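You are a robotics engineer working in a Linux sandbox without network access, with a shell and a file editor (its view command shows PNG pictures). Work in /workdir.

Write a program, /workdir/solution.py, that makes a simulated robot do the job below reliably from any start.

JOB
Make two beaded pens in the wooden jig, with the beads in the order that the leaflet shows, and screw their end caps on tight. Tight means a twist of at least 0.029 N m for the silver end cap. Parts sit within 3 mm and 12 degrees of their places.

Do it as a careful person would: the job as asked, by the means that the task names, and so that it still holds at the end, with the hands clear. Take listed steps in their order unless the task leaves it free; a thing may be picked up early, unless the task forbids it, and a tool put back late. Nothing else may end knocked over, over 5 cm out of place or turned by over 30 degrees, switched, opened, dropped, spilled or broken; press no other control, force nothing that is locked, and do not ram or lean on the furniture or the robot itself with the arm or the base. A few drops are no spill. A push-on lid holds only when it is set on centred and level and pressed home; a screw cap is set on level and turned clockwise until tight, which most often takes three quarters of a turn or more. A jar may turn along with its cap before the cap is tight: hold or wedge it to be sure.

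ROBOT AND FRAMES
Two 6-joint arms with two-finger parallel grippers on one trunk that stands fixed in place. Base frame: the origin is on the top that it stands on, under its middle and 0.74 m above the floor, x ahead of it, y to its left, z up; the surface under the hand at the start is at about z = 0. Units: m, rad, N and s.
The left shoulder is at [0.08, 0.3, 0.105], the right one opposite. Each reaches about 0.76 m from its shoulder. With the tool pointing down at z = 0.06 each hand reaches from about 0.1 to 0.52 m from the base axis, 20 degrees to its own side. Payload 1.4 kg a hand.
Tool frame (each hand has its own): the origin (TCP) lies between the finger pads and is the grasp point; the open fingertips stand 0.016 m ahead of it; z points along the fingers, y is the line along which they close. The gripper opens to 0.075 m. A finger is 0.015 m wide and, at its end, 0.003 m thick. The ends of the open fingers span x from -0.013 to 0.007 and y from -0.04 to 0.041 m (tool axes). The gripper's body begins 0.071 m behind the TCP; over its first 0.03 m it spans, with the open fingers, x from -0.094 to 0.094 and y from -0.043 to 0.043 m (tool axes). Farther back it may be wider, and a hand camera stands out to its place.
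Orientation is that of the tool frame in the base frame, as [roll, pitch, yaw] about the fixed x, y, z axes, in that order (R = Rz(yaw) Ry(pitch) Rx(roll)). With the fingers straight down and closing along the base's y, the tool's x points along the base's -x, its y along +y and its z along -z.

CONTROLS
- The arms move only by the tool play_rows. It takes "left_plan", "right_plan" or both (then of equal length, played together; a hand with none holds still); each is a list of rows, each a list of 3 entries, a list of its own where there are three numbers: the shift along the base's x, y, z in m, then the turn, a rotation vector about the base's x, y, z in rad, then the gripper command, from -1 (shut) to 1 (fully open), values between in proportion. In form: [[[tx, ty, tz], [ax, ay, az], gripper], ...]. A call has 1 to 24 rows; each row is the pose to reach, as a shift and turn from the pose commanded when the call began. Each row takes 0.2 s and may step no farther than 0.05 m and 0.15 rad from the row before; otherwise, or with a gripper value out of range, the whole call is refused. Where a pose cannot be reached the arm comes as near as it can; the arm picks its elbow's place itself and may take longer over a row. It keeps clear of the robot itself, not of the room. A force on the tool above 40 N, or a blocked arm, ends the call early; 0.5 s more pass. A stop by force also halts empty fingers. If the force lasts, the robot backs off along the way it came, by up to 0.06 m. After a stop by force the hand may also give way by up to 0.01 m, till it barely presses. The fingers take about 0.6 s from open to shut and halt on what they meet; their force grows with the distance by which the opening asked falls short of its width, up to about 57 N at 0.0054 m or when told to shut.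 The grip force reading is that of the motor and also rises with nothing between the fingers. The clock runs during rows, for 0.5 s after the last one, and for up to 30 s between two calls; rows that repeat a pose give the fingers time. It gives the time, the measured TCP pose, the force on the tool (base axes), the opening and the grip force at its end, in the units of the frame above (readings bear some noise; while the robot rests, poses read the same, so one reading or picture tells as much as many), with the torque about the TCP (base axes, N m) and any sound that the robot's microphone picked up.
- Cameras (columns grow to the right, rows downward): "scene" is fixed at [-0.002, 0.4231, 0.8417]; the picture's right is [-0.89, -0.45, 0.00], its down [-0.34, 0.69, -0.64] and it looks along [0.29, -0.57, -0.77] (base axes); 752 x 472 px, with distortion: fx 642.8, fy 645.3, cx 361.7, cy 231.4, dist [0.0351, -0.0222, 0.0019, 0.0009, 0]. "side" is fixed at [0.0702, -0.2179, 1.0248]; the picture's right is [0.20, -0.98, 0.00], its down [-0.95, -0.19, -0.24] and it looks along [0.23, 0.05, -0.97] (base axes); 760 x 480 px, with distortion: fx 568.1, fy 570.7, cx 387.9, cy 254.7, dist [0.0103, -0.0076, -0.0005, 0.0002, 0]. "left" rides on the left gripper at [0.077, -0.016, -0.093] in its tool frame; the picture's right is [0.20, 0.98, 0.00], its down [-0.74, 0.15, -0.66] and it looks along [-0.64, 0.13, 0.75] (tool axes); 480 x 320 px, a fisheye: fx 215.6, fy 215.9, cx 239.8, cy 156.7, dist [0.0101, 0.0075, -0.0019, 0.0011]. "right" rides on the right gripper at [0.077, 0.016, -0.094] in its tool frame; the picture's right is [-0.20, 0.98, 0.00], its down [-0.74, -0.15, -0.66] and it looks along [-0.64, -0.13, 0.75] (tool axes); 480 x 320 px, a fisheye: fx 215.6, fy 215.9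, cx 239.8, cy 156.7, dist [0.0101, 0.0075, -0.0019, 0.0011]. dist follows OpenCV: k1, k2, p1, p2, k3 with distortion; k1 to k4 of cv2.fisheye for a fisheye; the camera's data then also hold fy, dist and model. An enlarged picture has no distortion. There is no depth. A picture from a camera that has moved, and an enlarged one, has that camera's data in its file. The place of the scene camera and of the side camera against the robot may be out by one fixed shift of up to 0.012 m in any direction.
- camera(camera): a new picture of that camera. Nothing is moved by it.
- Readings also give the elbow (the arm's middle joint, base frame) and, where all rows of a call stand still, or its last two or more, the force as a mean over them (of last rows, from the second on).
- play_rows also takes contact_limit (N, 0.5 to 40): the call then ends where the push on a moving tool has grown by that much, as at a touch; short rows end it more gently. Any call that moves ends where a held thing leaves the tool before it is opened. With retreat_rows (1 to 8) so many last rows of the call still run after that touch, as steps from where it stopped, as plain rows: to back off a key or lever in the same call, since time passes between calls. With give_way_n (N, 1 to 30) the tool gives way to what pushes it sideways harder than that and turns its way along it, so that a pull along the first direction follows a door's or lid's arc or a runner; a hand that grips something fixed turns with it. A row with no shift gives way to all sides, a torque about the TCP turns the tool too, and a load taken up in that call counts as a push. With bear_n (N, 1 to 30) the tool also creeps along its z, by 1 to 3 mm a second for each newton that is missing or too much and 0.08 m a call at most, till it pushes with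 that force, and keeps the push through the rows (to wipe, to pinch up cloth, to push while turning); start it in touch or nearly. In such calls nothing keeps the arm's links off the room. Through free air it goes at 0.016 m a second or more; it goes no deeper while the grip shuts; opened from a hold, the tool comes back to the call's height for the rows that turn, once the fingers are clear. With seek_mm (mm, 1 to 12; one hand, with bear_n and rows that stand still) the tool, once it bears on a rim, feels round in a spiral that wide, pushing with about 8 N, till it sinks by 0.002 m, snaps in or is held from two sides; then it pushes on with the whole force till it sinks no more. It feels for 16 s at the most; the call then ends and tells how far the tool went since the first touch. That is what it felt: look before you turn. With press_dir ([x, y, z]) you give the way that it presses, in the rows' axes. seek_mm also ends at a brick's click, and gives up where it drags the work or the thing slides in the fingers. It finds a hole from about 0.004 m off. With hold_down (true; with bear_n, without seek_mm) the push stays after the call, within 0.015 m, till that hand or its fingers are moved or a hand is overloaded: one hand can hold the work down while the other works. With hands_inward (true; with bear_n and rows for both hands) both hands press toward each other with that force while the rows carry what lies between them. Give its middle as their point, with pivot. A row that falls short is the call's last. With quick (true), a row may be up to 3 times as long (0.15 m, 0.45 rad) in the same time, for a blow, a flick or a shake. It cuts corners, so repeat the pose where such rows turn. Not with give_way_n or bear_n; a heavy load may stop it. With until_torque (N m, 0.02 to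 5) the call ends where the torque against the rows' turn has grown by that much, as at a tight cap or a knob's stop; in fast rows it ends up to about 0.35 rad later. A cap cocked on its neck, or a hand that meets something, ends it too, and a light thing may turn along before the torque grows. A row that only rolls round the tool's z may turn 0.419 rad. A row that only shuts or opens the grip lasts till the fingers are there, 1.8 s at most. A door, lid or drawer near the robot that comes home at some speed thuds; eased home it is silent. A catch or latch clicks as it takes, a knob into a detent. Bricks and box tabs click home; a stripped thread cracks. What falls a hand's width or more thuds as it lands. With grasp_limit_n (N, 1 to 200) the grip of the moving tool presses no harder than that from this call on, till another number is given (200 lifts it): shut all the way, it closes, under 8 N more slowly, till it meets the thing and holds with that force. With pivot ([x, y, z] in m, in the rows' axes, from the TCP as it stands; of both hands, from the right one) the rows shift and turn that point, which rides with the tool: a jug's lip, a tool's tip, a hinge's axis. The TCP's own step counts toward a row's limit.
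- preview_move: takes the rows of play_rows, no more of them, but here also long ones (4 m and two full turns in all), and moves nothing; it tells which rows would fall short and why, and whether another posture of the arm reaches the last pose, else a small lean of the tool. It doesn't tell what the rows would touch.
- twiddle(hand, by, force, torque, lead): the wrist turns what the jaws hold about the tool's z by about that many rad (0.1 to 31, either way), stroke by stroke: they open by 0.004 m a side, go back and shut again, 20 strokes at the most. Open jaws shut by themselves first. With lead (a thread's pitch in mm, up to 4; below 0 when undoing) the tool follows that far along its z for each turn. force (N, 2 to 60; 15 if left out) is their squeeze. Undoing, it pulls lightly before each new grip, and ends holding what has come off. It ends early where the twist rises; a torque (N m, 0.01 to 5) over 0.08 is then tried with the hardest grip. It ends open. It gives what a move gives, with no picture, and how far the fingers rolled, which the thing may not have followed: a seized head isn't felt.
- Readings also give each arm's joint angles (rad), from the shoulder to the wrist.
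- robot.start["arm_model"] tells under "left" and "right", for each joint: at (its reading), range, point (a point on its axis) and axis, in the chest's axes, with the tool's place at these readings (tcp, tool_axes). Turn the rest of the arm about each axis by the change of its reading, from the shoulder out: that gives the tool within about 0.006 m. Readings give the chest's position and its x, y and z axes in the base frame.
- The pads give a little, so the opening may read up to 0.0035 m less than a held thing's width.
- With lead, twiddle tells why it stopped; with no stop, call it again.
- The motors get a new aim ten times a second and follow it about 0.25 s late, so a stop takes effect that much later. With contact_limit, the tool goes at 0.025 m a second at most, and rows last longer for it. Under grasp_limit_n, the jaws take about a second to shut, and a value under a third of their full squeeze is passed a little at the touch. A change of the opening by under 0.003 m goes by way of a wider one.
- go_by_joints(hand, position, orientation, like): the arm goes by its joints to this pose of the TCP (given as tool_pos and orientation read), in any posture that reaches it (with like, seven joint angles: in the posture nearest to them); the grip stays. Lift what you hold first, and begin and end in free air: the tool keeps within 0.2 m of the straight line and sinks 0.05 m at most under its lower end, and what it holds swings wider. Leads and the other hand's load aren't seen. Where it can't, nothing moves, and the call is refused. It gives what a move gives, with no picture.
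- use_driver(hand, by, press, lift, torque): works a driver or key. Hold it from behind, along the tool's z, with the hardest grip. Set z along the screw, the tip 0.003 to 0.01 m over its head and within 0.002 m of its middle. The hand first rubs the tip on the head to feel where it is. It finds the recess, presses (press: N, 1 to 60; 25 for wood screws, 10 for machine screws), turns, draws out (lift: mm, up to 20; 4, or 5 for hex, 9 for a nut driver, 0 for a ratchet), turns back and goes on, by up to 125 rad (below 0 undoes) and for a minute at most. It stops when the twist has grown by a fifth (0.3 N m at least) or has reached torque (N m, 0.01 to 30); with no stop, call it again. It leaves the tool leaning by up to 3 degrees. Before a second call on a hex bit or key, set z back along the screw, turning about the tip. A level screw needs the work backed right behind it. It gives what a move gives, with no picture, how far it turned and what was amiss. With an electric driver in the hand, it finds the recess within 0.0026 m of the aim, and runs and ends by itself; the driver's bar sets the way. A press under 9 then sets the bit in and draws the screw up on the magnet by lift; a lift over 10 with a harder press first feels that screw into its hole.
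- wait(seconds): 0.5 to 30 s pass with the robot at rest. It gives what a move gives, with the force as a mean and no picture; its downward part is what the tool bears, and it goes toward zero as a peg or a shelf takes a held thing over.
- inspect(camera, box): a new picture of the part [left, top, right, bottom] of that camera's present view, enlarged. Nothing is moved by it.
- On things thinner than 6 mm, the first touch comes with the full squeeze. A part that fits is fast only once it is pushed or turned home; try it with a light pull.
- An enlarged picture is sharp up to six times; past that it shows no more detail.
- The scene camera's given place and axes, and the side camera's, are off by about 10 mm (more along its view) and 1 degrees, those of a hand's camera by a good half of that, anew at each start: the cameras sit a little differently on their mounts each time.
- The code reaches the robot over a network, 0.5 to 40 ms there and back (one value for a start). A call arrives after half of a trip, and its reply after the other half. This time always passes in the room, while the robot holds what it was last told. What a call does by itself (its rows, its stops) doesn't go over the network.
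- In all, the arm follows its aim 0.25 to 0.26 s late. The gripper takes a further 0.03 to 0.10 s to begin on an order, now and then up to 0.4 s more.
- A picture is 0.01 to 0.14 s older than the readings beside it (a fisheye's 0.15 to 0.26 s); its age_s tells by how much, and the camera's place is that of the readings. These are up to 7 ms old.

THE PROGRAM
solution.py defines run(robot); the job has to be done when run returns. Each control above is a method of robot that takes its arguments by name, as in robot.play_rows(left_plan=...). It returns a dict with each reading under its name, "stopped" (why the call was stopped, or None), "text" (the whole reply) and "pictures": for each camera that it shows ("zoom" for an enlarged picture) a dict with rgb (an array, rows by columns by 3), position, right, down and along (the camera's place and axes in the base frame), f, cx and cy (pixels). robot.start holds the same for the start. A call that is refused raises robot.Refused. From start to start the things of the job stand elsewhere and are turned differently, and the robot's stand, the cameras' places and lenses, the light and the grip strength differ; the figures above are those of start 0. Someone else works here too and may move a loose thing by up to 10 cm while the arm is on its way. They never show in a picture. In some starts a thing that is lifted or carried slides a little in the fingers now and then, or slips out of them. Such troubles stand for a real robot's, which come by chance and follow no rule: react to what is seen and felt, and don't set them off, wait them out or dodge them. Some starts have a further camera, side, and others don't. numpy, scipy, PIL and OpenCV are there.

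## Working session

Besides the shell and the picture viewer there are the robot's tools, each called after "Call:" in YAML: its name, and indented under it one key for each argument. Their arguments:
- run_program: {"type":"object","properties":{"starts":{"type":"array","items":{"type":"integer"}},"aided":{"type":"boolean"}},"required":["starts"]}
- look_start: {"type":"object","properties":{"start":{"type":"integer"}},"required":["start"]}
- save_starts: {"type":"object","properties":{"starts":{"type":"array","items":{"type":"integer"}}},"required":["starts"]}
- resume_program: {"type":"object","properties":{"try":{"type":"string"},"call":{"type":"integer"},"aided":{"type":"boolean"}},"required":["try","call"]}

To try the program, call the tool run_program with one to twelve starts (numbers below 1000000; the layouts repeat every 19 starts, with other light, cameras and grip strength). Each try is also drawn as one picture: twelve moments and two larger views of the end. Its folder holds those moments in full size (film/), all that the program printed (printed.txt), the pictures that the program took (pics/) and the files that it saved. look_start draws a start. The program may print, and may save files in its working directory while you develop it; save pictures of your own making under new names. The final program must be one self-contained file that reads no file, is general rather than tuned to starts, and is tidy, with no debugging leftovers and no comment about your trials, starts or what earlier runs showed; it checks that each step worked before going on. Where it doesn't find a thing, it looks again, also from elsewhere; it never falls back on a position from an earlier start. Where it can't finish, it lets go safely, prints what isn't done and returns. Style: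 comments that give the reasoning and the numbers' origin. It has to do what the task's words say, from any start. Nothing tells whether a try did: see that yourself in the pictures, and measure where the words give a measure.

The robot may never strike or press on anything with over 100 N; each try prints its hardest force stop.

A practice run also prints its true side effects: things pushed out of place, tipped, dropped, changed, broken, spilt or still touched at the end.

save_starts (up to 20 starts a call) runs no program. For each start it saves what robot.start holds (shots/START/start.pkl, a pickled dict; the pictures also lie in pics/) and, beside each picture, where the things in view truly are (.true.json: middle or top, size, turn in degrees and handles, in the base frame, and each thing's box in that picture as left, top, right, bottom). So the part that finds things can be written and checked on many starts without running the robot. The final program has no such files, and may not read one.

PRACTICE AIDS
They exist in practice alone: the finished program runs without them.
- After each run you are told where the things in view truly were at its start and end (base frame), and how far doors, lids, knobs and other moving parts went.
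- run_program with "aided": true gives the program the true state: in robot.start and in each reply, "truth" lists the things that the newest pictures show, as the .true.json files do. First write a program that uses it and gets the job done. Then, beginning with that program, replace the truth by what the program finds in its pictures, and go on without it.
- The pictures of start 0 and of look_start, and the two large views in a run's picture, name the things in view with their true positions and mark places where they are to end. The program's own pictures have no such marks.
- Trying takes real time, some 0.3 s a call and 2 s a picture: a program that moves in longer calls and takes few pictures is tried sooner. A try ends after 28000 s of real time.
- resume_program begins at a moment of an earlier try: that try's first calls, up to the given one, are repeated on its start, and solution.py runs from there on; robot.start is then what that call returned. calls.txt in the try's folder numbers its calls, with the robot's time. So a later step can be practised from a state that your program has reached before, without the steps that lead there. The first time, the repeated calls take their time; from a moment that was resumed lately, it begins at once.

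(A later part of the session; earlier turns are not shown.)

```bash
cd /workdir; ls; wc -l src/*.py; cat tmp/g.py; cat tmp/j.py
```

```text
__pycache__
dev
pics
runs
shots
solution.py
src
start0
tmp
  157 src/a_geom.py
  307 src/b_arm.py
  198 src/c_shape.py
  161 src/d_calib.py
  153 src/e_scene.py
  112 src/f_space.py
  159 src/g_things.py
  130 src/h_survey.py
  490 src/i_job.py
 1867 total
import sys,os; sys.path.insert(0,'tmp')
from a import *
import lib
def scene(r):
    rig,V=views(r); W=[v for v in V if v.fisheye is not None]
    FV=[(v,s) for v,sides in zip(V[:6],[(-1,),(1,),(-1,),(1,),(-1,1),(-1,1)]) for s in sides]
    job=Job.__new__(Job); job.rig=rig; sc=job.scene=Scene(rig); job.space=sc.space
    for arm in rig.arms:
        own=[v for v in W if v.arm is arm]; arm.wood=wood_colour(own)
        table = ndimage.binary_opening(np.any([bare(view.tint()) for view in own], 0), np.ones((5, 5)))
        arm.clear = ndimage.binary_erosion(table, np.ones((5, 5))).astype(np.float32)
    sc.calibrate(W,FV); holes=find_holes(W); sc.holes, sc.yaw = [np.r_[hole, BLOCK_TOP] for hole in holes], bearing(holes[1] - holes[0]); sc.chart(W)
    return job
if __name__=='__main__':
  for r in RUNS[:2]:
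    job=scene(r); print([(p.kind.name[:3],*(p.centre*1000).round().astype(int).tolist()) for p in job.scene.parts])
    def play(plans,**k):
        for a,w in plans.items(): print('  play',a.side,len(w),len(a.rows_to(w)),w[-1]); a.aim=a.q=a.motors=w[-1]
    job.rig.play=play
    class Stop(Exception): pass
    for a in job.rig.arms: a.zoom=lambda *a:None
    lib.range_by_size=lambda v,o,g,*a,**k:(g,1); lib.log=print
    t=time.time(); g=job.fetch_blank(); print(time.time()-t); g.width=g.arm.width=0.01
    job.take_posts(g,job.scene.holes[0],job.scene.yaw+np.arange(6)*np.pi/3); print(time.time()-t,[a.camera()[0] for a in job.rig.arms])
import sys; sys.path.insert(0,'tmp')
import a,lib; lib.log=lambda *a:None
from g import *
K={'pur':PURPLE,'bla':DAISY,'yel':YELLOW,'pin':PINK,'sil':CAP}
AX={(2,'sil'):(107,100),(7,'pin'):(54,60),(10,'bla'):(90,-65),(13,'sil'):(90,180),(15,'sil'):(90,75)}
for r in RUNS:
    job=scene(r); sc=job.scene; n=int(r.split('start')[1])%19; sc.blanks=[]; sc.pens=[Pen(level(h)+UP*SEAT,sc.yaw) for h in sc.holes]; sc.update(); o=[]; t0=time.time()
    for p in sc.parts:
        t=min([t for t in truth(n) if t['name'][:3] in K],key=lambda t:norm(t['centre']-p.centre))
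        if norm(t['centre']-p.centre)>0.012 or K[t['name'][:3]] is not p.kind: o.append('FALSE %s'%p.centre); continue
        if t['tilt']>8: l,y=np.radians(AX[n,t['name'][:3]]); p.axis=heading(y)*np.sin(l)+UP*np.cos(l)
        c,arm,q,R,d=job.plan_pick(p,sc.pens[0])
        if c>2.2 or not d: o.append('%s%d,%d %s c%.1f t%.2f%s'%(p.kind.name[:3],*p.centre[:2]*1000,arm.side[0],c,np.arcsin(-R[2,0]),'' if d else ' relay'))
    print(n,len(sc.parts),'%.1fs'%((time.time()-t0)/10),'; '.join(o),[(w.side[0],len(A),round(np.arcsin(-A[0][2,0]),2)) for pen in sc.pens for _,w,A,_ in [job.plan_strokes(pen,pen.along(0.157))]])
```

```bash
cd /workdir; cat src/a_geom.py src/b_arm.py
```

```text
"""Make two beaded pens in the jig: blanks, purple, daisy, yellow and pink beads, end caps.

The arms read several degrees wrong and their joints stick, so the program first calibrates
them against the beads lying on the table, and then fits every part under the eyes of both
hand cameras: one hand carries the part, the other watches from the side.
Lengths are in metres and angles in radians; MM turns millimetres into metres.
"""
import copy
import itertools
from collections import namedtuple
from functools import cached_property

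import cv2
import numpy as np
from scipy import ndimage
from scipy.sparse.csgraph import shortest_path
from scipy.spatial import cKDTree
from scipy.spatial.transform import Rotation

MM = 0.001
EX, EY, UP = np.eye(3)


class Trouble(Exception):
    """A step did not work out; the caller tries again or gives the job up."""


class Lost(Trouble):
    """Something is not where it was thought to be; the table has to be looked over again."""


# ---------------------------------------------------------------- geometry

def norm(v):
    return np.linalg.norm(v, axis=-1)


def unit(v):
    return np.asarray(v, float) / (norm(v)[..., None] + 1e-12)


def turn(vector):
    return Rotation.from_rotvec(vector).as_matrix()


def turn_of(matrix):
    return Rotation.from_matrix(matrix).as_rotvec()


def heading(yaw):
    return np.array([np.cos(yaw), np.sin(yaw), 0.0])


def bearing(v):
    return np.arctan2(v[..., 1], v[..., 0])


def wrap(angle):
    return (angle + np.pi) % (2 * np.pi) - np.pi


def level(v):
    return np.asarray(v) * [1.0, 1.0, 0.0]


def attitude(yaw, tilt, roll=0.0):
    """Tool axes with the fingers leaning by tilt from straight down toward the heading yaw."""
    return turn(UP * yaw) @ turn(-EY * tilt) @ np.diag([-1.0, 1.0, -1.0]) @ turn(UP * roll)


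def frame_about(axis, toward=EX):
    """Axes whose z is the given one and whose x lies as near to `toward` as it can."""
    z = unit(axis)
    y = np.cross(z, toward)
    y = unit(y if norm(y) > 0.1 else np.cross(z, np.roll(toward, 1)))
    return np.column_stack([np.cross(y, z), y, z])


class Chain:
    """Kinematics of one arm, for one posture or a stack of them."""

    JOINTS = [0, 1, 3, 4, 5, 6]     # of the seven angles that are read, the third is a dummy

    def __init__(self, start, side):
        model = start["arm_model"][side]
        chest, axes = np.array(start["chest position"]), np.array(start["chest axes"])
        self.rest = np.array(model["at"])[self.JOINTS]
        self.low, self.high = np.array(model["range"])[self.JOINTS].T
        self.points = np.array(model["point"])[self.JOINTS] @ axes + chest
        self.axes = unit(np.array(model["axis"])[self.JOINTS] @ axes)
        self.tcp = np.array(model["tcp"]) @ axes + chest
        self.tool = turn(turn_of((np.array(model["tool_axes"]) @ axes).T))
        self.skew = np.array([np.cross(np.eye(3), a) for a in self.axes])
        self.base = level(self.points[0])

    def moved(self, shift, lean):
        """The same arm on a base that is shifted and leans."""
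        other, R = copy.copy(self), turn(lean)
        other.points, other.tcp = ((p - self.base) @ R.T + self.base + shift for p in (self.points, self.tcp))
        other.axes, other.tool, other.skew = self.axes @ R.T, R @ self.tool, R @ self.skew @ R.T
        return other

    def forward(self, q):
        """TCP, tool axes, and each joint's place and axis."""
        angle = (np.asarray(q) - self.rest)[..., None, None]
        step = np.eye(3) + np.sin(angle) * self.skew + (1 - np.cos(angle)) * (self.skew @ self.skew)
        R, at = step[..., 0, :, :], np.broadcast_to(self.points[0], np.shape(q)[:-1] + (3,))
        places, axes = [at], [R @ self.axes[0]]
        for j in range(1, 6):
            at = at + R @ (self.points[j] - self.points[j - 1])
            R = R @ step[..., j, :, :]
            places.append(at)
            axes.append(R @ self.axes[j])
        return at + R @ (self.tcp - self.points[5]), R @ self.tool, np.stack(places, -2), np.stack(axes, -2)

    def pose(self, q):
        return self.forward(q)[:2]

    def jacobian(self, q, point=np.zeros(3)):
        """Pose of a point of the tool, and its shift and turn for each joint."""
        p, R, places, axes = self.forward(q)
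        p = p + R @ point
        return p, R, np.concatenate([np.cross(axes, p[..., None, :] - places), axes], -1).swapaxes(-1, -2)

    def solve(self, p, R, seed=None, margin=0.05):
        """Postures for a stack of poses, and which of them are reached within the joints' ranges."""
        p, R = np.reshape(p, (-1, 3)), np.reshape(R, (-1, 3, 3))
        q = np.tile(self.rest if seed is None else seed, (len(p), 1))
        if seed is None:
            # The first joint aims at the wrist; the last makes up the rest of the heading.
            wrist = p + R @ (self.tool.T @ (self.points[5] - self.tcp + 0.055 * UP))
            swing = wrap(bearing(wrist - self.base) - bearing(self.points[5] - self.base))
            roll = wrap(bearing(R[:, :, 1]) - bearing(self.tool[:, 1]) - swing)
            q[:, 0] += swing * np.sign(self.axes[0, 2])
            q[:, 5] += roll * np.sign(self.axes[5, 2])
        weight = np.array([1, 1, 1, 0.2, 0.2, 0.2])
        for _ in range(30):
            q = np.clip(q, self.low + margin, self.high - margin)
            now, axes, J = self.jacobian(q)
            error = np.c_[p - now, turn_of(R @ axes.swapaxes(1, 2))] * weight
            reached = norm(error) < 1e-5
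            if reached.all():
                break
            J = J * weight[:, None]
            Jt = J.swapaxes(1, 2)
            step = np.linalg.solve(Jt @ J + 1e-5 * np.eye(6), Jt @ error[..., None])[..., 0]
            q = q + step * np.minimum(1, 0.4 / (np.abs(step).max(1, keepdims=True) + 1e-12))
        return q, reached

    def gravity(self, q):
        """Gravity's torque on each joint (kg m), for rough masses of upper arm, forearm and hand."""
        p, R, places, axes = self.forward(q)
        lumps = ((1.3, (places[..., 1, :] + places[..., 2, :]) / 2, 2),
                 (1.0, (places[..., 2, :] + places[..., 3, :]) / 2, 3),
                 (1.0, p + R @ [-0.04, 0.0, -0.14], 6))
        return sum(mass * (np.cross(at[..., None, :] - places, -UP) * axes).sum(-1) * (np.arange(6) < borne)
                   for mass, at, borne in lumps)


# ---------------------------------------------------------------- pictures

class View:
    """One picture of a hand camera, placed by the arm's calibration."""

    def __init__(self, arm, picture):
        self.arm, self.q, self.width = arm, arm.q, arm.width
        self.rgb = np.ascontiguousarray(picture["rgb"])
        self.size = np.array(self.rgb.shape[1::-1])
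        self.focal = np.array([picture["f"], picture.get("fy", picture["f"])])
        self.centre = np.array([picture["cx"], picture["cy"]])
        self.fisheye = picture["dist"] if picture.get("model") == "fisheye" else None
        self.place()

    def place(self):
        self.tcp, self.tool = self.arm.pose(self.q)
        self.eye, self.axes = self.arm.camera(self.q)

    @cached_property
    def edges(self):
        return Edges(self)

    @cached_property
    def logs(self):
        """log(red / green), log(blue / green) and log(green) of each pixel."""
        r, g, b = cv2.split(np.log(cv2.GaussianBlur(self.rgb.astype(np.float32), (0, 0), 0.7) + 4))
        return np.dstack([r - g, b - g, g])

    def tint(self):
        return self.logs - self.arm.wood

    def bend(self, angle):
        k, t = self.fisheye, angle * angle
        return angle * (1 + t * (k[0] + t * (k[1] + t * (k[2] + t * k[3]))))

    def pixel(self, d):
        """Where a direction, given in the camera's axes, shows."""
        if self.fisheye is None:
            return d[..., :2] / np.maximum(d[..., 2:], 1e-6) * self.focal + self.centre
        off = norm(d[..., :2])[..., None] + 1e-12
        return d[..., :2] / off * self.bend(np.arctan2(off, d[..., 2:])) * self.focal + self.centre

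    def project(self, points):
        return self.pixel((np.asarray(points) - self.eye) @ self.axes)

    def direction(self, pixels):
        """The direction of pixels in the camera's axes."""
        xy = (np.asarray(pixels, float) - self.centre) / self.focal
        if self.fisheye is None:
            return unit(np.concatenate([xy, np.ones_like(xy[..., :1])], -1))
        angle = bent = norm(xy)[..., None] + 1e-12
        for _ in range(6):
            angle = angle * bent / self.bend(angle)
        return np.concatenate([xy / bent * np.sin(angle), np.cos(angle)], -1)

    def ray(self, pixels):
        return self.direction(pixels) @ self.axes.T

    def on_plane(self, pixels, height):
        ray = self.ray(pixels)
        return self.eye + ray * (height - self.eye[2]) / np.minimum(ray[..., 2:], -1e-3)

    def holds(self, pixels, border=1):
        return ((pixels >= border) & (pixels <= self.size - 1 - border)).all(-1)

    def sample(self, image, pixels):
        pixels = np.asarray(pixels, np.float32)
        flat = pixels if pixels.ndim == 3 else pixels[None]
        out = cv2.remap(image, flat, None, cv2.INTER_LINEAR, borderMode=cv2.BORDER_REPLICATE)
        return out if pixels.ndim == 3 else out[0]


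# ---------------------------------------------------------------- the arms

OPEN = 0.075
ROW_SHIFT, ROW_TURN = 0.045, 0.14       # a little under the limits of one row
ROWS_PER_CALL = 20                      # keeps a call's whole turn under half a circle
PLAY = np.array([2.5, 0.4, 0.2, 0.4, 1.3, 0.4]) / 1000      # each link trails its motor by so much
FRICTION = np.array([4, 8, 5.5, 4.5, 4.5, 4.5]) / 1000      # and each motor its command
FEW_JOINTS = [list(c) for count in (1, 2, 3) for c in itertools.combinations(range(5), count)]


class Arm:
    """One arm. Postures named q are the motors' readings less their play; `true` corrects them."""

    def __init__(self, rig, side):
        self.rig, self.side = rig, side
        start = rig.robot.start
        self.chain = Chain(start, side)
        self.q = self.chain.rest
        self.note(start)
        self.aim, self.jaws = self.q, 1.0
        p, R = self.chain.pose(self.q)
        picture = start["pictures"][side]
        axes = np.column_stack([picture["right"], picture["down"], picture["along"]])
        self.mount = R.T @ (np.array(picture["position"]) - p), turn(turn_of(R.T @ axes))
        self.correct(np.zeros(24))
        self.wide = View(self, picture)
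        self.lag = np.array([-FRICTION, FRICTION])
        self.wood = None        # the table's colour to this camera
        self.clear = None       # the pixels of its wide picture that the open hand leaves free
        self.grip = None

    def correct(self, errors):
        """Take on the joints' offsets and flex under gravity, and the shift and turn of camera and base."""
        self.errors, self.offset, self.flex = errors, errors[:6], errors[6:12]
        self.lens, self.lens_axes = self.mount[0] + errors[12:15], turn(errors[15:18]) @ self.mount[1]
        self.model = self.chain.moved(errors[18:21], errors[21:])

    def note(self, reply):
        """Fuse the joint angles (rounded to 1 mrad) with the pose (0.1 mm and 0.8 mrad of noise)."""
        q = np.array(reply[self.side + "_joint angles"])[Chain.JOINTS]
        p, R, J = self.chain.jacobian(q)
        read = Rotation.from_euler("xyz", reply[self.side + "_orientation"]).as_matrix()
        weight = 1 / np.repeat([0.1 * MM, 0.0008], 3)
        miss = np.r_[reply[self.side + "_tool_pos"] - p, turn_of(read @ R.T)] * weight
        self.motors = q + np.linalg.lstsq(np.r_[J * weight[:, None], np.eye(6) / 0.00035],
                                          np.r_[miss, np.zeros(6)], rcond=None)[0]
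        self.q = np.clip(self.q, self.motors - PLAY, self.motors + PLAY)
        self.width = reply[self.side + "_gripper_width"]
        self.force = np.array(reply[self.side + "_contact_force"])

    def true(self, q):
        return q + self.offset + self.flex * self.chain.gravity(q)

    def reading(self, true):
        """What the motors read in a true posture."""
        q = true - self.offset
        return q - self.flex * self.chain.gravity(q - self.flex * self.chain.gravity(q))

    def pose(self, q=None):
        return self.model.pose(self.true(self.q if q is None else q))

    def postures(self, p, R, near=None):
        """Postures for a stack of true poses, and which of them can be taken."""
        true, reached = self.model.solve(p, R, None if near is None else self.true(near), margin=0.02)
        q = self.reading(true)
        return q, reached & (self.leeway(q) > 0.02)

    def leeway(self, q):
        return np.minimum(q - self.chain.low, self.chain.high - q).min(-1)

    def camera(self, q=None):
        p, R = self.pose(q)
        return p + R @ self.lens, R @ self.lens_axes

    def look(self):
        self.rig.settle()
        return View(self, self.rig.robot.camera(camera=self.side)["pictures"][self.side])

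    def enlarge(self, centre, half):
        """An enlarged picture about a pixel of the wide one."""
        self.rig.settle()
        centre = np.clip(np.round(centre), half, self.wide.size - half)
        box = [int(v) for v in np.r_[centre - half, centre + half]]
        return View(self, self.rig.robot.inspect(camera=self.side, box=box)["pictures"]["zoom"])

    def zoom(self, point, radius):
        """An enlarged picture of what lies within radius of the point; 80 px give the full detail."""
        eye, axes = self.camera()
        half = np.clip(self.wide.focal[0] * radius / norm(point - eye), 40, 150)
        return self.enlarge(self.wide.pixel((point - eye) @ axes), int(half))

    def rows_to(self, waypoints):
        """Postures from the present aim through the waypoints, a row apart."""
        rows, last = [], self.aim
        for q in waypoints:
            for count in itertools.count(1):
                steps = np.linspace(last, q, count + 1)
                p, R = self.chain.pose(steps)
                if norm(np.diff(p, axis=0)).max() < ROW_SHIFT and \
                        norm(turn_of(R[1:] @ R[:-1].swapaxes(1, 2))).max() < ROW_TURN:
                    break
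            rows, last = rows + list(steps[1:]), q
        return rows

    def follow(self, path, **options):
        """Move through postures, each command led by as much as its joint will trail it."""
        path = np.asarray(path)
        step = np.diff(np.r_[[self.q], path], axis=0)
        lead = np.clip(step / 0.001, -1, 1) * (np.ptp(self.lag, axis=0) / 2 + PLAY) + self.lag.mean(0)
        stopped = self.rig.play({self: path + lead}, **options)
        if self.grip and self.width < 4 * MM:
            self.grip = None
            raise Lost("the load has slipped out of the fingers")
        return stopped

    def line(self, goal, attitude=None, point=np.zeros(3), pace=12 * MM, **options):
        """Move a point of the tool straight to the goal, by about `pace` a row."""
        p, R = self.pose()
        start, swing = p + R @ point, np.zeros(3) if attitude is None else turn_of(attitude @ R.T)
        count = int(max(norm(goal - start) / pace, norm(swing) / 0.1)) + 1
        share = np.arange(1, count + 1)[:, None] / count
        axes = turn(share * swing) @ R
        return self.follow(self.postures(start + share * (goal - start) - axes @ point, axes, self.q)[0], **options)

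    def shift(self, by, **options):
        return self.line(self.pose()[0] + by, **options)

    def step(self, change):
        """Turn some joints by a little; the others are commanded to the middle of their dead band."""
        before, moved = self.motors, change != 0
        way = (change > 0).astype(int), np.arange(6)
        aim = np.where(moved, self.q + change + np.sign(change) * PLAY + self.lag[way], before + self.lag.mean(0))
        self.rig.play({self: [aim]})
        return aim - self.motors, self.motors - before

    def nudge(self, point, goal, across, upright, tries=7):
        """Bring a point of the tool to the goal within the given distances.

        A joint that is moved at all lands about 1.2 mrad off, so each step moves as few as will do.
        """
        unit_miss = np.array([across, across, upright, 0.03, 0.03, 0.03])
        for _ in range(tries):
            p, _, J = self.model.jacobian(self.true(self.q), point)
            miss, J = np.r_[goal - p, 0, 0, 0] / unit_miss, J / unit_miss[:, None]
            if norm(miss[:2]) < 1 and abs(miss[2]) < 1:
                return
            options = []
            for joints in FEW_JOINTS + [list(range(6))]:
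                change = np.zeros(6)
                change[joints] = np.linalg.lstsq(J[:, joints], miss, rcond=None)[0]
                options.append((norm(miss - J @ change) ** 2 + (J[:3, joints] ** 2).sum() * 0.0012 ** 2, change))
            change = min(options, key=lambda option: option[0])[1]
            trailed, crept = self.step(change)
            for j in range(6):
                if change[j]:
                    way = int(change[j] > 0)
                    self.lag[way, j] += 0.15 * (np.clip(trailed[j], -0.02, 0.02) - self.lag[way, j])
                elif abs(crept[j]) > 0.001:
                    self.lag[:, j] -= 0.15 * np.clip(crept[j], -0.01, 0.01)

    def dip_line(self, point):
        """How a point of the tool moves for each metre that the shoulder alone lowers it, and the joint's turn."""
        way = self.model.jacobian(self.true(self.q), point)[2][:3, 1]
        return -way / way[2], -1 / way[2]

    def dip(self, point, depth):
        """Lower the tool by the shoulder alone, which strays least."""
        self.step(np.eye(6)[1] * depth * self.dip_line(point)[1])

    def set_jaws(self, width):
        """Have the fingers go to this opening with the next move."""
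        self.jaws = float(np.clip(2 * width / OPEN - 1, -1, 1))

    def open(self, width):
        self.set_jaws(width)
        self.rig.play({self: [self.aim]})

    def shut(self, force):
        self.jaws = -1.0
        self.rig.play({self: [self.aim]}, grasp_limit_n=force)

    def anchor(self):
        """Rows count from the commanded pose, which no reading tells; going by joints sets it."""
        p, R = self.chain.pose(self.motors)
        self.aim = self.motors
        try:
            self.rig.note(self.rig.robot.go_by_joints(
                hand=self.side, position=p.tolist(), orientation=Rotation.from_matrix(R).as_euler("xyz").tolist()))
        except self.rig.robot.Refused:
            pass


class Rig:
    """Both arms and the calls that move them."""

    def __init__(self, robot):
        self.robot = robot
        self.arms = [Arm(self, side) for side in ("left", "right")]
        self.still = True

    def other(self, arm):
        return self.arms[arm is self.arms[0]]

    def note(self, reply):
        for arm in self.arms:
            arm.note(reply)
        self.still = False
        return reply

    def settle(self):
        """A picture is up to 0.26 s old, and the arm is only just at rest when a move ends."""
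        if not self.still:
            self.note(self.robot.wait(seconds=0.5))
            self.still = True

    def play(self, plans, **options):
        """Move each arm through its waypoints. Returns why it was stopped, or None."""
        plans = {arm: arm.rows_to(waypoints) for arm, waypoints in plans.items()}
        length = max(map(len, plans.values()))
        for first in range(0, length, ROWS_PER_CALL):
            call = {}
            for arm, rows in plans.items():
                rows = np.array(rows + rows[-1:] * (length - len(rows)))[first:first + ROWS_PER_CALL]
                p0, R0 = arm.chain.pose(arm.aim)
                call[arm.side + "_plan"] = [[(p - p0).tolist(), turn_of(R @ R0.T).tolist(), arm.jaws]
                                            for p, R in zip(*arm.chain.pose(rows))]
                arm.aim = rows[-1]
            reply = self.note(self.robot.play_rows(**call, **options))
            if reply["stopped"]:
                for arm in plans:
                    arm.anchor()
                return reply["stopped"]
        return None
```

```bash
cd /workdir; cat src/c_shape.py src/d_calib.py
```

```text
# ---------------------------------------------------------------- shapes and their outlines

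def ring(radius, height, count=48):
    angle = np.arange(count) * 2 * np.pi / count
    return np.column_stack([radius * np.cos(angle), radius * np.sin(angle), np.full(count, height)])


class Kind:
    """A kind of small part: a body of revolution about its bore, measured in pictures (mm)."""

    def __init__(self, name, profile, colour=None):
        self.name, self.colour = name, colour
        profile = np.array(profile) * MM
        self.body = np.concatenate([ring(r, z) for r, z in profile])
        self.radius, self.height = profile[:, 0].max(), np.ptp(profile[:, 1])
        self.ends = profile[[0, -1]]


def bulge(diameter, height, end):
    """Profile of a bead whose side is an arc from end face to end face."""
    sag = (diameter - end) / 2
    arc = (height ** 2 / 4 + sag ** 2) / (2 * sag)
    return [(diameter / 2 - arc + np.sqrt(arc ** 2 - z ** 2), z) for z in np.linspace(-height / 2, height / 2, 13)]


# Colours are log(red / green) and log(blue / green) less those of the table, which cancels a camera's cast.
GREY, BOARD, JIG_WOOD = (-0.12, 0.24), (-0.28, 0.24), (0.10, -0.20)
PURPLE = Kind("purple bead", bulge(18, 14.8, 9.2), (0.08, 0.95))
DAISY = Kind("daisy bead", bulge(20.9, 17.8, 10.3))
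YELLOW = Kind("yellow bead", bulge(15, 14.1, 12.6), (0.02, -0.85))
PINK = Kind("pink bead", bulge(15.9, 12.6, 9.3), (0.52, 0.62))
CAP = Kind("end cap", [(6.4, -6.5), (6.3, 3.0), (5.3, 5.1), (3.2, 6.0), (0.1, 6.5)])
BEADS = (PURPLE, DAISY, YELLOW, PINK)       # the leaflet's order, from the barrel up
BORE, CHAMFER = 2 * MM, 1.0 * MM            # a bore's radius, and how far down its straight part begins

# A blank from its point up: a cone, a six-sided barrel 11 mm across the flats, and the rod for the beads.
SHOULDER, BARREL_TOP, PEN_LENGTH, ROD = 13 * MM, 88 * MM, 153 * MM, 1.5 * MM
BARREL, HOLE = 6.2 * MM, 6.8 * MM           # to the corners
SEAT = 5 * MM                               # the height of the point in the rack and in the jig

# A finger as two convex pieces, in tool axes, with y counted outward from the face of its pad.
PAD_CORNER = np.array([7, 0, 15]) * MM
FINGER_TIP = np.array([(7, 0, 15), (-4.5, 0, 15), (-20, 0, -2), (7, 0, -12), (7, 1, 15.6), (7, 2.2, 16),
                       (7, 3.3, 15.4), (-4.5, 2.3, 15.4), (7, 9, -12), (-24, 4, -6)]) * MM
FINGER_ROOT = np.array([(7, 0, -12), (7, 9, -12), (-20, 0, -2), (-24, 4, -6), (-53, 0, -36), (-53, 12, -36),
                        (7, 0, -60), (7, 38, -50), (-100, 0, -58), (-100, 20, -58)]) * MM


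def on_finger(points, side, width):
    return points * [1, side, 1] + EY * side * width / 2


def hull(pixels):
    return cv2.convexHull(np.asarray(pixels, np.float32))[:, 0].astype(float)


def trace(corners, closed=True, step=3.0):
    """An outline: rows of x, y and the normal, evenly along a line; outward for a hull."""
    corners = np.r_[corners, corners[:1]] if closed else corners
    legs = np.diff(corners, axis=0)
    run = np.r_[0, np.cumsum(norm(legs))]
    at = np.arange(step / 2, run[-1], step)
    leg = np.searchsorted(run, at) - 1
    along = unit(legs[leg])
    return np.c_[corners[leg] + along * (at - run[leg])[:, None], along[:, 1], -along[:, 0]]


def outside(outline, covers, margin=3.0):
    """The part of an outline that none of the convex covers hides."""
    for corners in covers:
        along = unit(np.roll(corners, -1, 0) - corners)
        normal = np.c_[along[:, 1], -along[:, 0]]
        outline = outline[(outline[:, :2] @ normal.T - (corners * normal).sum(1)).max(1) > margin]
    return outline


def finger_covers(view, tcp, tool, width, sides=(-1, 1)):
    return [hull(view.project(tcp + on_finger(piece, side, width) @ tool.T))
            for side in sides for piece in (FINGER_TIP, FINGER_ROOT)]


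def part_outline(view, kind, centre, axis=UP, mouth=True):
    """The silhouette of a part and, if an open end faces the camera, the mouth of its bore."""
    axes = frame_about(axis)
    outline = trace(hull(view.project(centre + kind.body @ axes.T)))
    facing = unit(view.eye - centre) @ axis
    if mouth and (facing < -0.25 or facing > 0.25 and kind is not CAP):
        circle = ring(BORE, np.sign(facing) * (kind.height / 2 - CHAMFER))
        outline = np.r_[outline, trace(hull(view.project(centre + circle @ axes.T)))]
    return outline


def shaft_outline(view, low, high, ends=(False, False)):
    """The two sides of a prism between two rings of points, and those of its ends that are free."""
    rings = [view.project(points) for points in (low, high)]
    middles = [pixels.mean(0) for pixels in rings]
    outline = trace(hull(np.concatenate(rings)))
    along = outline[:, 2:] @ unit(middles[1] - middles[0])
    return outline[(np.abs(along) < 0.12) | (along < 0) & ends[0] | (along > 0) & ends[1]]


class Edges:
    """The edges of a picture, and the fitting of outlines to them."""

    BINS = 16
    FAINT = 0.008       # a relative slope of brightness (per px) a little above the wood's grain

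    def __init__(self, view):
        self.view = view
        image = cv2.GaussianBlur(view.rgb.astype(np.float32), (0, 0), 1.4)
        light = cv2.blur(image, (41, 41)) + 20
        gx, gy = (cv2.Sobel(image, -1, *order, scale=1 / 8) / light for order in ((1, 0), (0, 1)))
        a, b = (gx * gx - gy * gy).mean(2), 2 * (gx * gy).mean(2)
        slope, angle = np.sqrt(np.hypot(a, b)), np.arctan2(b, a) / 2
        normal = np.dstack([np.cos(angle), np.sin(angle)])
        normal *= np.where(normal[..., 0] * gx.sum(2) + normal[..., 1] * gy.sum(2) < 0, -1, 1)[..., None]
        grid = np.dstack(np.meshgrid(*map(np.arange, view.size)))
        ahead, behind = view.sample(slope, grid + normal), view.sample(slope, grid - normal)
        crest = (slope > ahead) & (slope >= behind) & (slope > self.FAINT / 2)
        slope, ahead, behind = slope[crest], ahead[crest], behind[crest]
        self.cells, self.normals = grid[crest], normal[crest]
        self.points = self.cells + self.normals * ((ahead - behind) / (4 * slope - 2 * ahead - 2 * behind))[:, None]
        self.weights = slope ** 2 / (slope ** 2 + self.FAINT ** 2)
        self.tree = cKDTree(np.c_[self.points, 6 * self.normals])
        self.maps = {}

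    def map(self, index, dark):
        """How near each pixel is to an edge with the given normal."""
        key = (index % (self.BINS if dark else self.BINS // 2), dark)
        if key not in self.maps:
            agree = self.normals @ heading(index * 2 * np.pi / self.BINS)[:2]
            image = np.zeros(self.view.size[::-1], np.float32)
            image[self.cells[:, 1], self.cells[:, 0]] = \
                self.weights * np.clip(((agree if dark else np.abs(agree)) - 0.88) / 0.07, 0, 1)
            self.maps[key] = cv2.GaussianBlur(cv2.dilate(image, np.ones((3, 3))), (0, 0), 0.9)
        return self.maps[key]

    def votes(self, outline, reach, dark):
        """The share of the outline that lies on edges, for each shift up to reach."""
        total = np.zeros((2 * reach + 1, 2 * reach + 1), np.float32)
        bins = np.round(bearing(outline[:, 2:]) * self.BINS / (2 * np.pi)).astype(int)
        for (x, y), index in zip(np.round(outline[:, :2]).astype(int) - reach, bins):
            patch = self.map(index, dark)[max(y, 0):max(y + len(total), 0), max(x, 0):max(x + len(total), 0)]
            total[max(-y, 0):, max(-x, 0):][:patch.shape[0], :patch.shape[1]] += patch
        return total / len(outline)

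    def nearest(self, outline, dark):
        """For each point of an outline, how far along its normal the nearest like edge is, and its weight."""
        found = [self.tree.query(outline * [1, 1, 6 * sign, 6 * sign]) for sign in ((1,) if dark else (1, -1))]
        index = np.choose(np.argmin([f[0] for f in found], 0), [f[1] for f in found])
        gap = self.points[index] - outline[:, :2]
        agree = np.abs((self.normals[index] * outline[:, 2:]).sum(1))
        return (gap * outline[:, 2:]).sum(1), self.weights[index] * (agree > 0.9) * (norm(gap) < 4)

    def fit(self, outline, anchor, reach, grow=0.0, swing=0.0, dark=False):
        """Shift the outline onto the edges, scaling and turning it about the anchor within grow and swing.

        With dark, the inside has to be the darker side. Returns the anchor's new place, the scale,
        the turn, and the share of the outline that was found (0 to 1).
        """
        outline = outline[self.view.holds(outline[:, :2], 3)]
        if len(outline) < 8 or len(self.points) < 8:
            return Fit(anchor, 1.0, 0.0, 0.0)
        spot, normal = (outline[:, :2] - anchor) @ [1, 1j], outline[:, 2:] @ [1, 1j]
        extent, reach = np.abs(spot).max(), int(reach)

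        def placed(shift, warp):
            rows = np.c_[spot * np.exp(warp) + shift, normal * np.exp(1j * warp.imag)]
            return rows.view(float) + np.r_[anchor, 0, 0]

        def tried(limit):
            return np.linspace(-limit, limit, 1 + 2 * int(limit * extent / 3 + 0.7)) * (limit * extent > 0.9)

        lure = 1 - 0.12 * (np.hypot(*np.mgrid[-reach:reach + 1, -reach:reach + 1]) / reach) ** 2
        best = -1
        for option in (tried(grow)[:, None] + 1j * tried(swing)).ravel():
            votes = self.votes(placed(0, option)[::1 + len(spot) // 150], reach, dark) * lure
            if votes.max() > best:
                y, x = np.unravel_index(votes.argmax(), votes.shape)
                best, warp, shift = votes.max(), option, x - reach + 1j * (y - reach)
        firmness = np.diag([0.05, 0.05, 1 / (grow + 1e-5) ** 2, 1 / (swing + 1e-5) ** 2])
        for slack in (2.0, 1.5, 1.0, 0.8, 0.8):
            now = placed(shift, warp)
            gap, weight = self.nearest(now, dark)
            weight = weight / (1 + (gap / slack) ** 2)
            lever = spot * np.conj(normal)
            J = np.c_[now[:, 2:], lever.real, -lever.imag]
            step = np.linalg.solve(J.T * weight @ J + firmness,
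                                   J.T @ (weight * gap) - firmness @ [0, 0, warp.real, warp.imag])
            shift, warp = shift + step[0] + 1j * step[1], warp + step[2] + 1j * step[3]
        gap, weight = self.nearest(placed(shift, warp), dark)
        return Fit(anchor + [shift.real, shift.imag], np.exp(warp.real), warp.imag,
                   np.mean(weight * np.exp(-(gap / 1.5) ** 2)))


Fit = namedtuple("Fit", "pixel scale turn share")


# ---------------------------------------------------------------- calibration

BOARD_TOP = 10 * MM
Sighting = namedtuple("Sighting", "view direction spread")      # in the camera's axes; spread in rad


def wood_colour(views):
    """The table's colour as this camera renders it: the median of all brownish pixels."""
    logs = np.concatenate([view.logs[:150:3, 60:-60:3].reshape(-1, 3) for view in views])
    brown = (logs[:, 0] > 0.03) & (logs[:, 0] - logs[:, 1] > 0.3) & (logs[:, 1] > -0.7)
    return np.median(logs[brown], 0)


def like(tint, colour, spread):
    """How near each pixel's colour is to the given one, from 0 to 1."""
    return np.exp(-0.5 * ((tint[..., 0] - colour[0]) ** 2 + (tint[..., 1] - colour[1]) ** 2) / spread ** 2)


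def bare(tint):
    """Pixels that show the table or a bead board."""
    red, blue, light = np.moveaxis(tint, -1, 0)
    wood = (np.abs(red + 0.5 * blue) < 0.06) & (blue > -0.14) & (blue < 0.12)
    return (wood | (like(tint, BOARD, 0.07) > 0.5) & (red < -0.21)) & (light > -1.0)


def share_of(tint, colour):
    """How much of each pixel is of a strong colour, whatever dull colour it is blended with."""
    red, blue = tint[..., 0], tint[..., 1]
    along = (red * colour[0] + blue * colour[1]) / (colour[0] ** 2 + colour[1] ** 2)
    across = (red * colour[1] - blue * colour[0]) / np.hypot(*colour)
    return along * (np.abs(across) < 0.1 + 0.16 * along) * (tint[..., 2] > -1.9)


def coloured_beads(view, kind):
    """Pixels of the round patches of a bead's colour and size that have the table round them."""
    tint = view.tint()
    share, table = share_of(tint, kind.colour), bare(tint)
    count, labels, stats, centres = cv2.connectedComponentsWithStats((share > 0.5).astype(np.uint8))
    found = []
    for label in range(1, count):
        if stats[label, 4] < 12 or not view.holds(centres[label], stats[label, 2:4].max() / 2 + 2):
            continue
        patch = np.zeros_like(labels, np.uint8)
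        cv2.fillConvexPoly(patch, hull(np.argwhere(labels == label)[:, ::-1]).astype(int), 1)
        pixels = np.argwhere(patch)[:, ::-1]
        centre = pixels.mean(0)
        expected = hull(view.project(view.on_plane(centre, kind.height / 2) + kind.body))
        thin, long = np.sqrt(np.linalg.eigvalsh(np.cov(pixels.T)))
        round_it = cv2.dilate(patch, np.ones((11, 11))) > cv2.dilate(patch, np.ones((5, 5)))
        if 0.55 < len(pixels) / (cv2.contourArea(expected.astype(np.float32)) + 1e-6) < 1.7 and long < 1.45 * thin \
                and share[labels == label].max() > 0.78 and table[round_it].mean() > 0.4:
            found.append(centre)
    return found


def fingertip(view, side, reach):
    """Where the corner of a finger's pad shows in its own hand's camera."""
    corner = view.project(view.tcp + view.tool @ on_finger(PAD_CORNER, side, view.width))
    outline = trace(finger_covers(view, view.tcp, view.tool, view.width, [side])[0], step=1.5)
    return view.edges.fit(outline[norm(outline[:, :2] - corner) < 40], corner, reach, swing=0.1, dark=True)


def robust_fit(misses, start, centre, spread, slack, rounds):
    """Gauss-Newton with Cauchy's weights on pairs of misses, each value held near its centre by its spread."""
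    x = start.copy()
    for _ in range(rounds):
        miss = misses(x)
        J = np.array([(misses(x + step) - miss).ravel() for step in np.diag(spread * 1e-4)]).T * 1e4
        weight = np.repeat(1 / (1 + (norm(miss) / (3 * slack)) ** 2), 2) / slack
        x -= spread * np.linalg.solve(J.T * weight @ J + np.eye(len(x)),
                                      J.T @ (weight * miss.ravel()) + (x - centre) / spread)
    misses(x)
    return x


class Calibration:
    """Bundle adjustment of both arms' errors against things that are seen from several postures."""

    SPREAD = np.r_[0.012, 0.015, 0.012, 0.04, 0.035, 0.035,     # joint offsets: 2 to 6 degrees, most in the wrist
                   1e-6, 0.015, 0.015, 0.05, 0.03, 1e-6,        # flex per kg m
                   [0.006] * 3, [0.01] * 3,                     # the camera's shift and turn
                   0.012, 0.004, 0.004, 0.008, 0.015, 1e-6]     # the base's shift and lean

    def __init__(self, rig):
        self.arms = rig.arms
        self.tips = []      # (point in the tool's axes, sighting)

    def solve(self, marks, slack=1.0, rounds=3):
        """Fit the arms and the places of the marks: things with a centre, sightings and a known height."""
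        groups = []
        for arm in self.arms:
            seen = [(i, s) for i, mark in enumerate(marks) for s in mark.sightings if s.view.arm is arm]
            tips = [(point, s) for point, s in self.tips if s.view.arm is arm]
            both = [s for _, s in seen + tips]
            groups.append((np.array([i for i, _ in seen], int), np.reshape([s.view.q for _, s in seen], (-1, 6)),
                           np.reshape([point for point, _ in tips], (-1, 3)),
                           np.reshape([s.direction for s in both], (-1, 3)), np.array([s.spread for s in both])))
        cameras = {}

        def misses(x):
            centres, out = x[48:].reshape(-1, 3), []
            for arm, errors, (index, q, tips, directions, spreads) in zip(self.arms, x[:48].reshape(2, 24), groups):
                if cameras.get(arm, [None])[0] != errors.tobytes():
                    arm.correct(errors.copy())
                    # The fingertips are read only some millimetres wrong in the starting posture.
                    home = (arm.pose(arm.chain.rest)[0] - arm.chain.tcp)[:2] / (5 * MM)
                    cameras[arm] = errors.tobytes(), *arm.camera(q), home
                _, eye, axes, home = cameras[arm]
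                towards = np.r_[np.einsum("ni,nij->nj", centres[index] - eye, axes), (tips - arm.lens) @ arm.lens_axes]
                out += [(unit(towards) - directions)[:, :2] / spreads[:, None], [home]]
            return np.concatenate(out)

        heights = [mark.expected_height() for mark in marks]
        x = robust_fit(misses, np.concatenate([arm.errors for arm in self.arms] + [mark.centre for mark in marks]),
                       np.concatenate([np.zeros(48)] + [[*m.centre[:2], z] for m, (z, _) in zip(marks, heights)]),
                       np.concatenate([self.SPREAD] * 2 + [[0.1, 0.1, leeway] for _, leeway in heights]), slack, rounds)
        for mark, centre in zip(marks, x[48:].reshape(-1, 3)):
            mark.centre = centre


class Part:
    """A bead or cap as far as it is known."""

    def __init__(self, kind, centre, sightings=(), axis=UP):
        self.kind, self.centre, self.sightings = kind, centre, list(sightings)
        self.axis, self.floor = axis, None
        self.failed = []        # attitudes in which a hand did not get it

    def rest(self):
        """How high its middle is above what it rests on."""
        return -(self.kind.body @ frame_about(self.axis)[2]).min()

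    def points(self):
        return self.centre + self.kind.body[::5] @ frame_about(self.axis).T

    def expected_height(self):
        """The height of its middle, and how far that may be off."""
        if self.floor is None:
            return self.kind.height / 2 + BOARD_TOP / 3, 5 * MM
        return self.floor + self.kind.height / 2, 0.5 * MM


def gather(kind, sightings, radius):
    """Group sightings by where their rays come down: the fullest group first, one sighting a view."""
    parts, height = [], kind.height / 2 + BOARD_TOP / 3
    while len(sightings) > 1:
        eyes = np.array([s.view.eye for s in sightings])
        rays = np.array([s.view.axes @ s.direction for s in sightings])
        spots = eyes + rays * ((height - eyes[:, 2]) / rays[:, 2])[:, None]
        apart = norm(np.cross(spots[:, None] - eyes, rays))
        weight = np.exp(-(apart / radius) ** 2)
        best = weight.sum(1).argmax()
        members = {id(sightings[i].view): i for i in np.argsort(-apart[best]) if apart[best, i] < 1.5 * radius}
        members = list(members.values())
        if len(members) < 2:
            break
        parts.append(Part(kind, np.median(spots[members], 0), [sightings[i] for i in members]))
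        sightings = [s for i, s in enumerate(sightings) if i not in members]
    return parts
```

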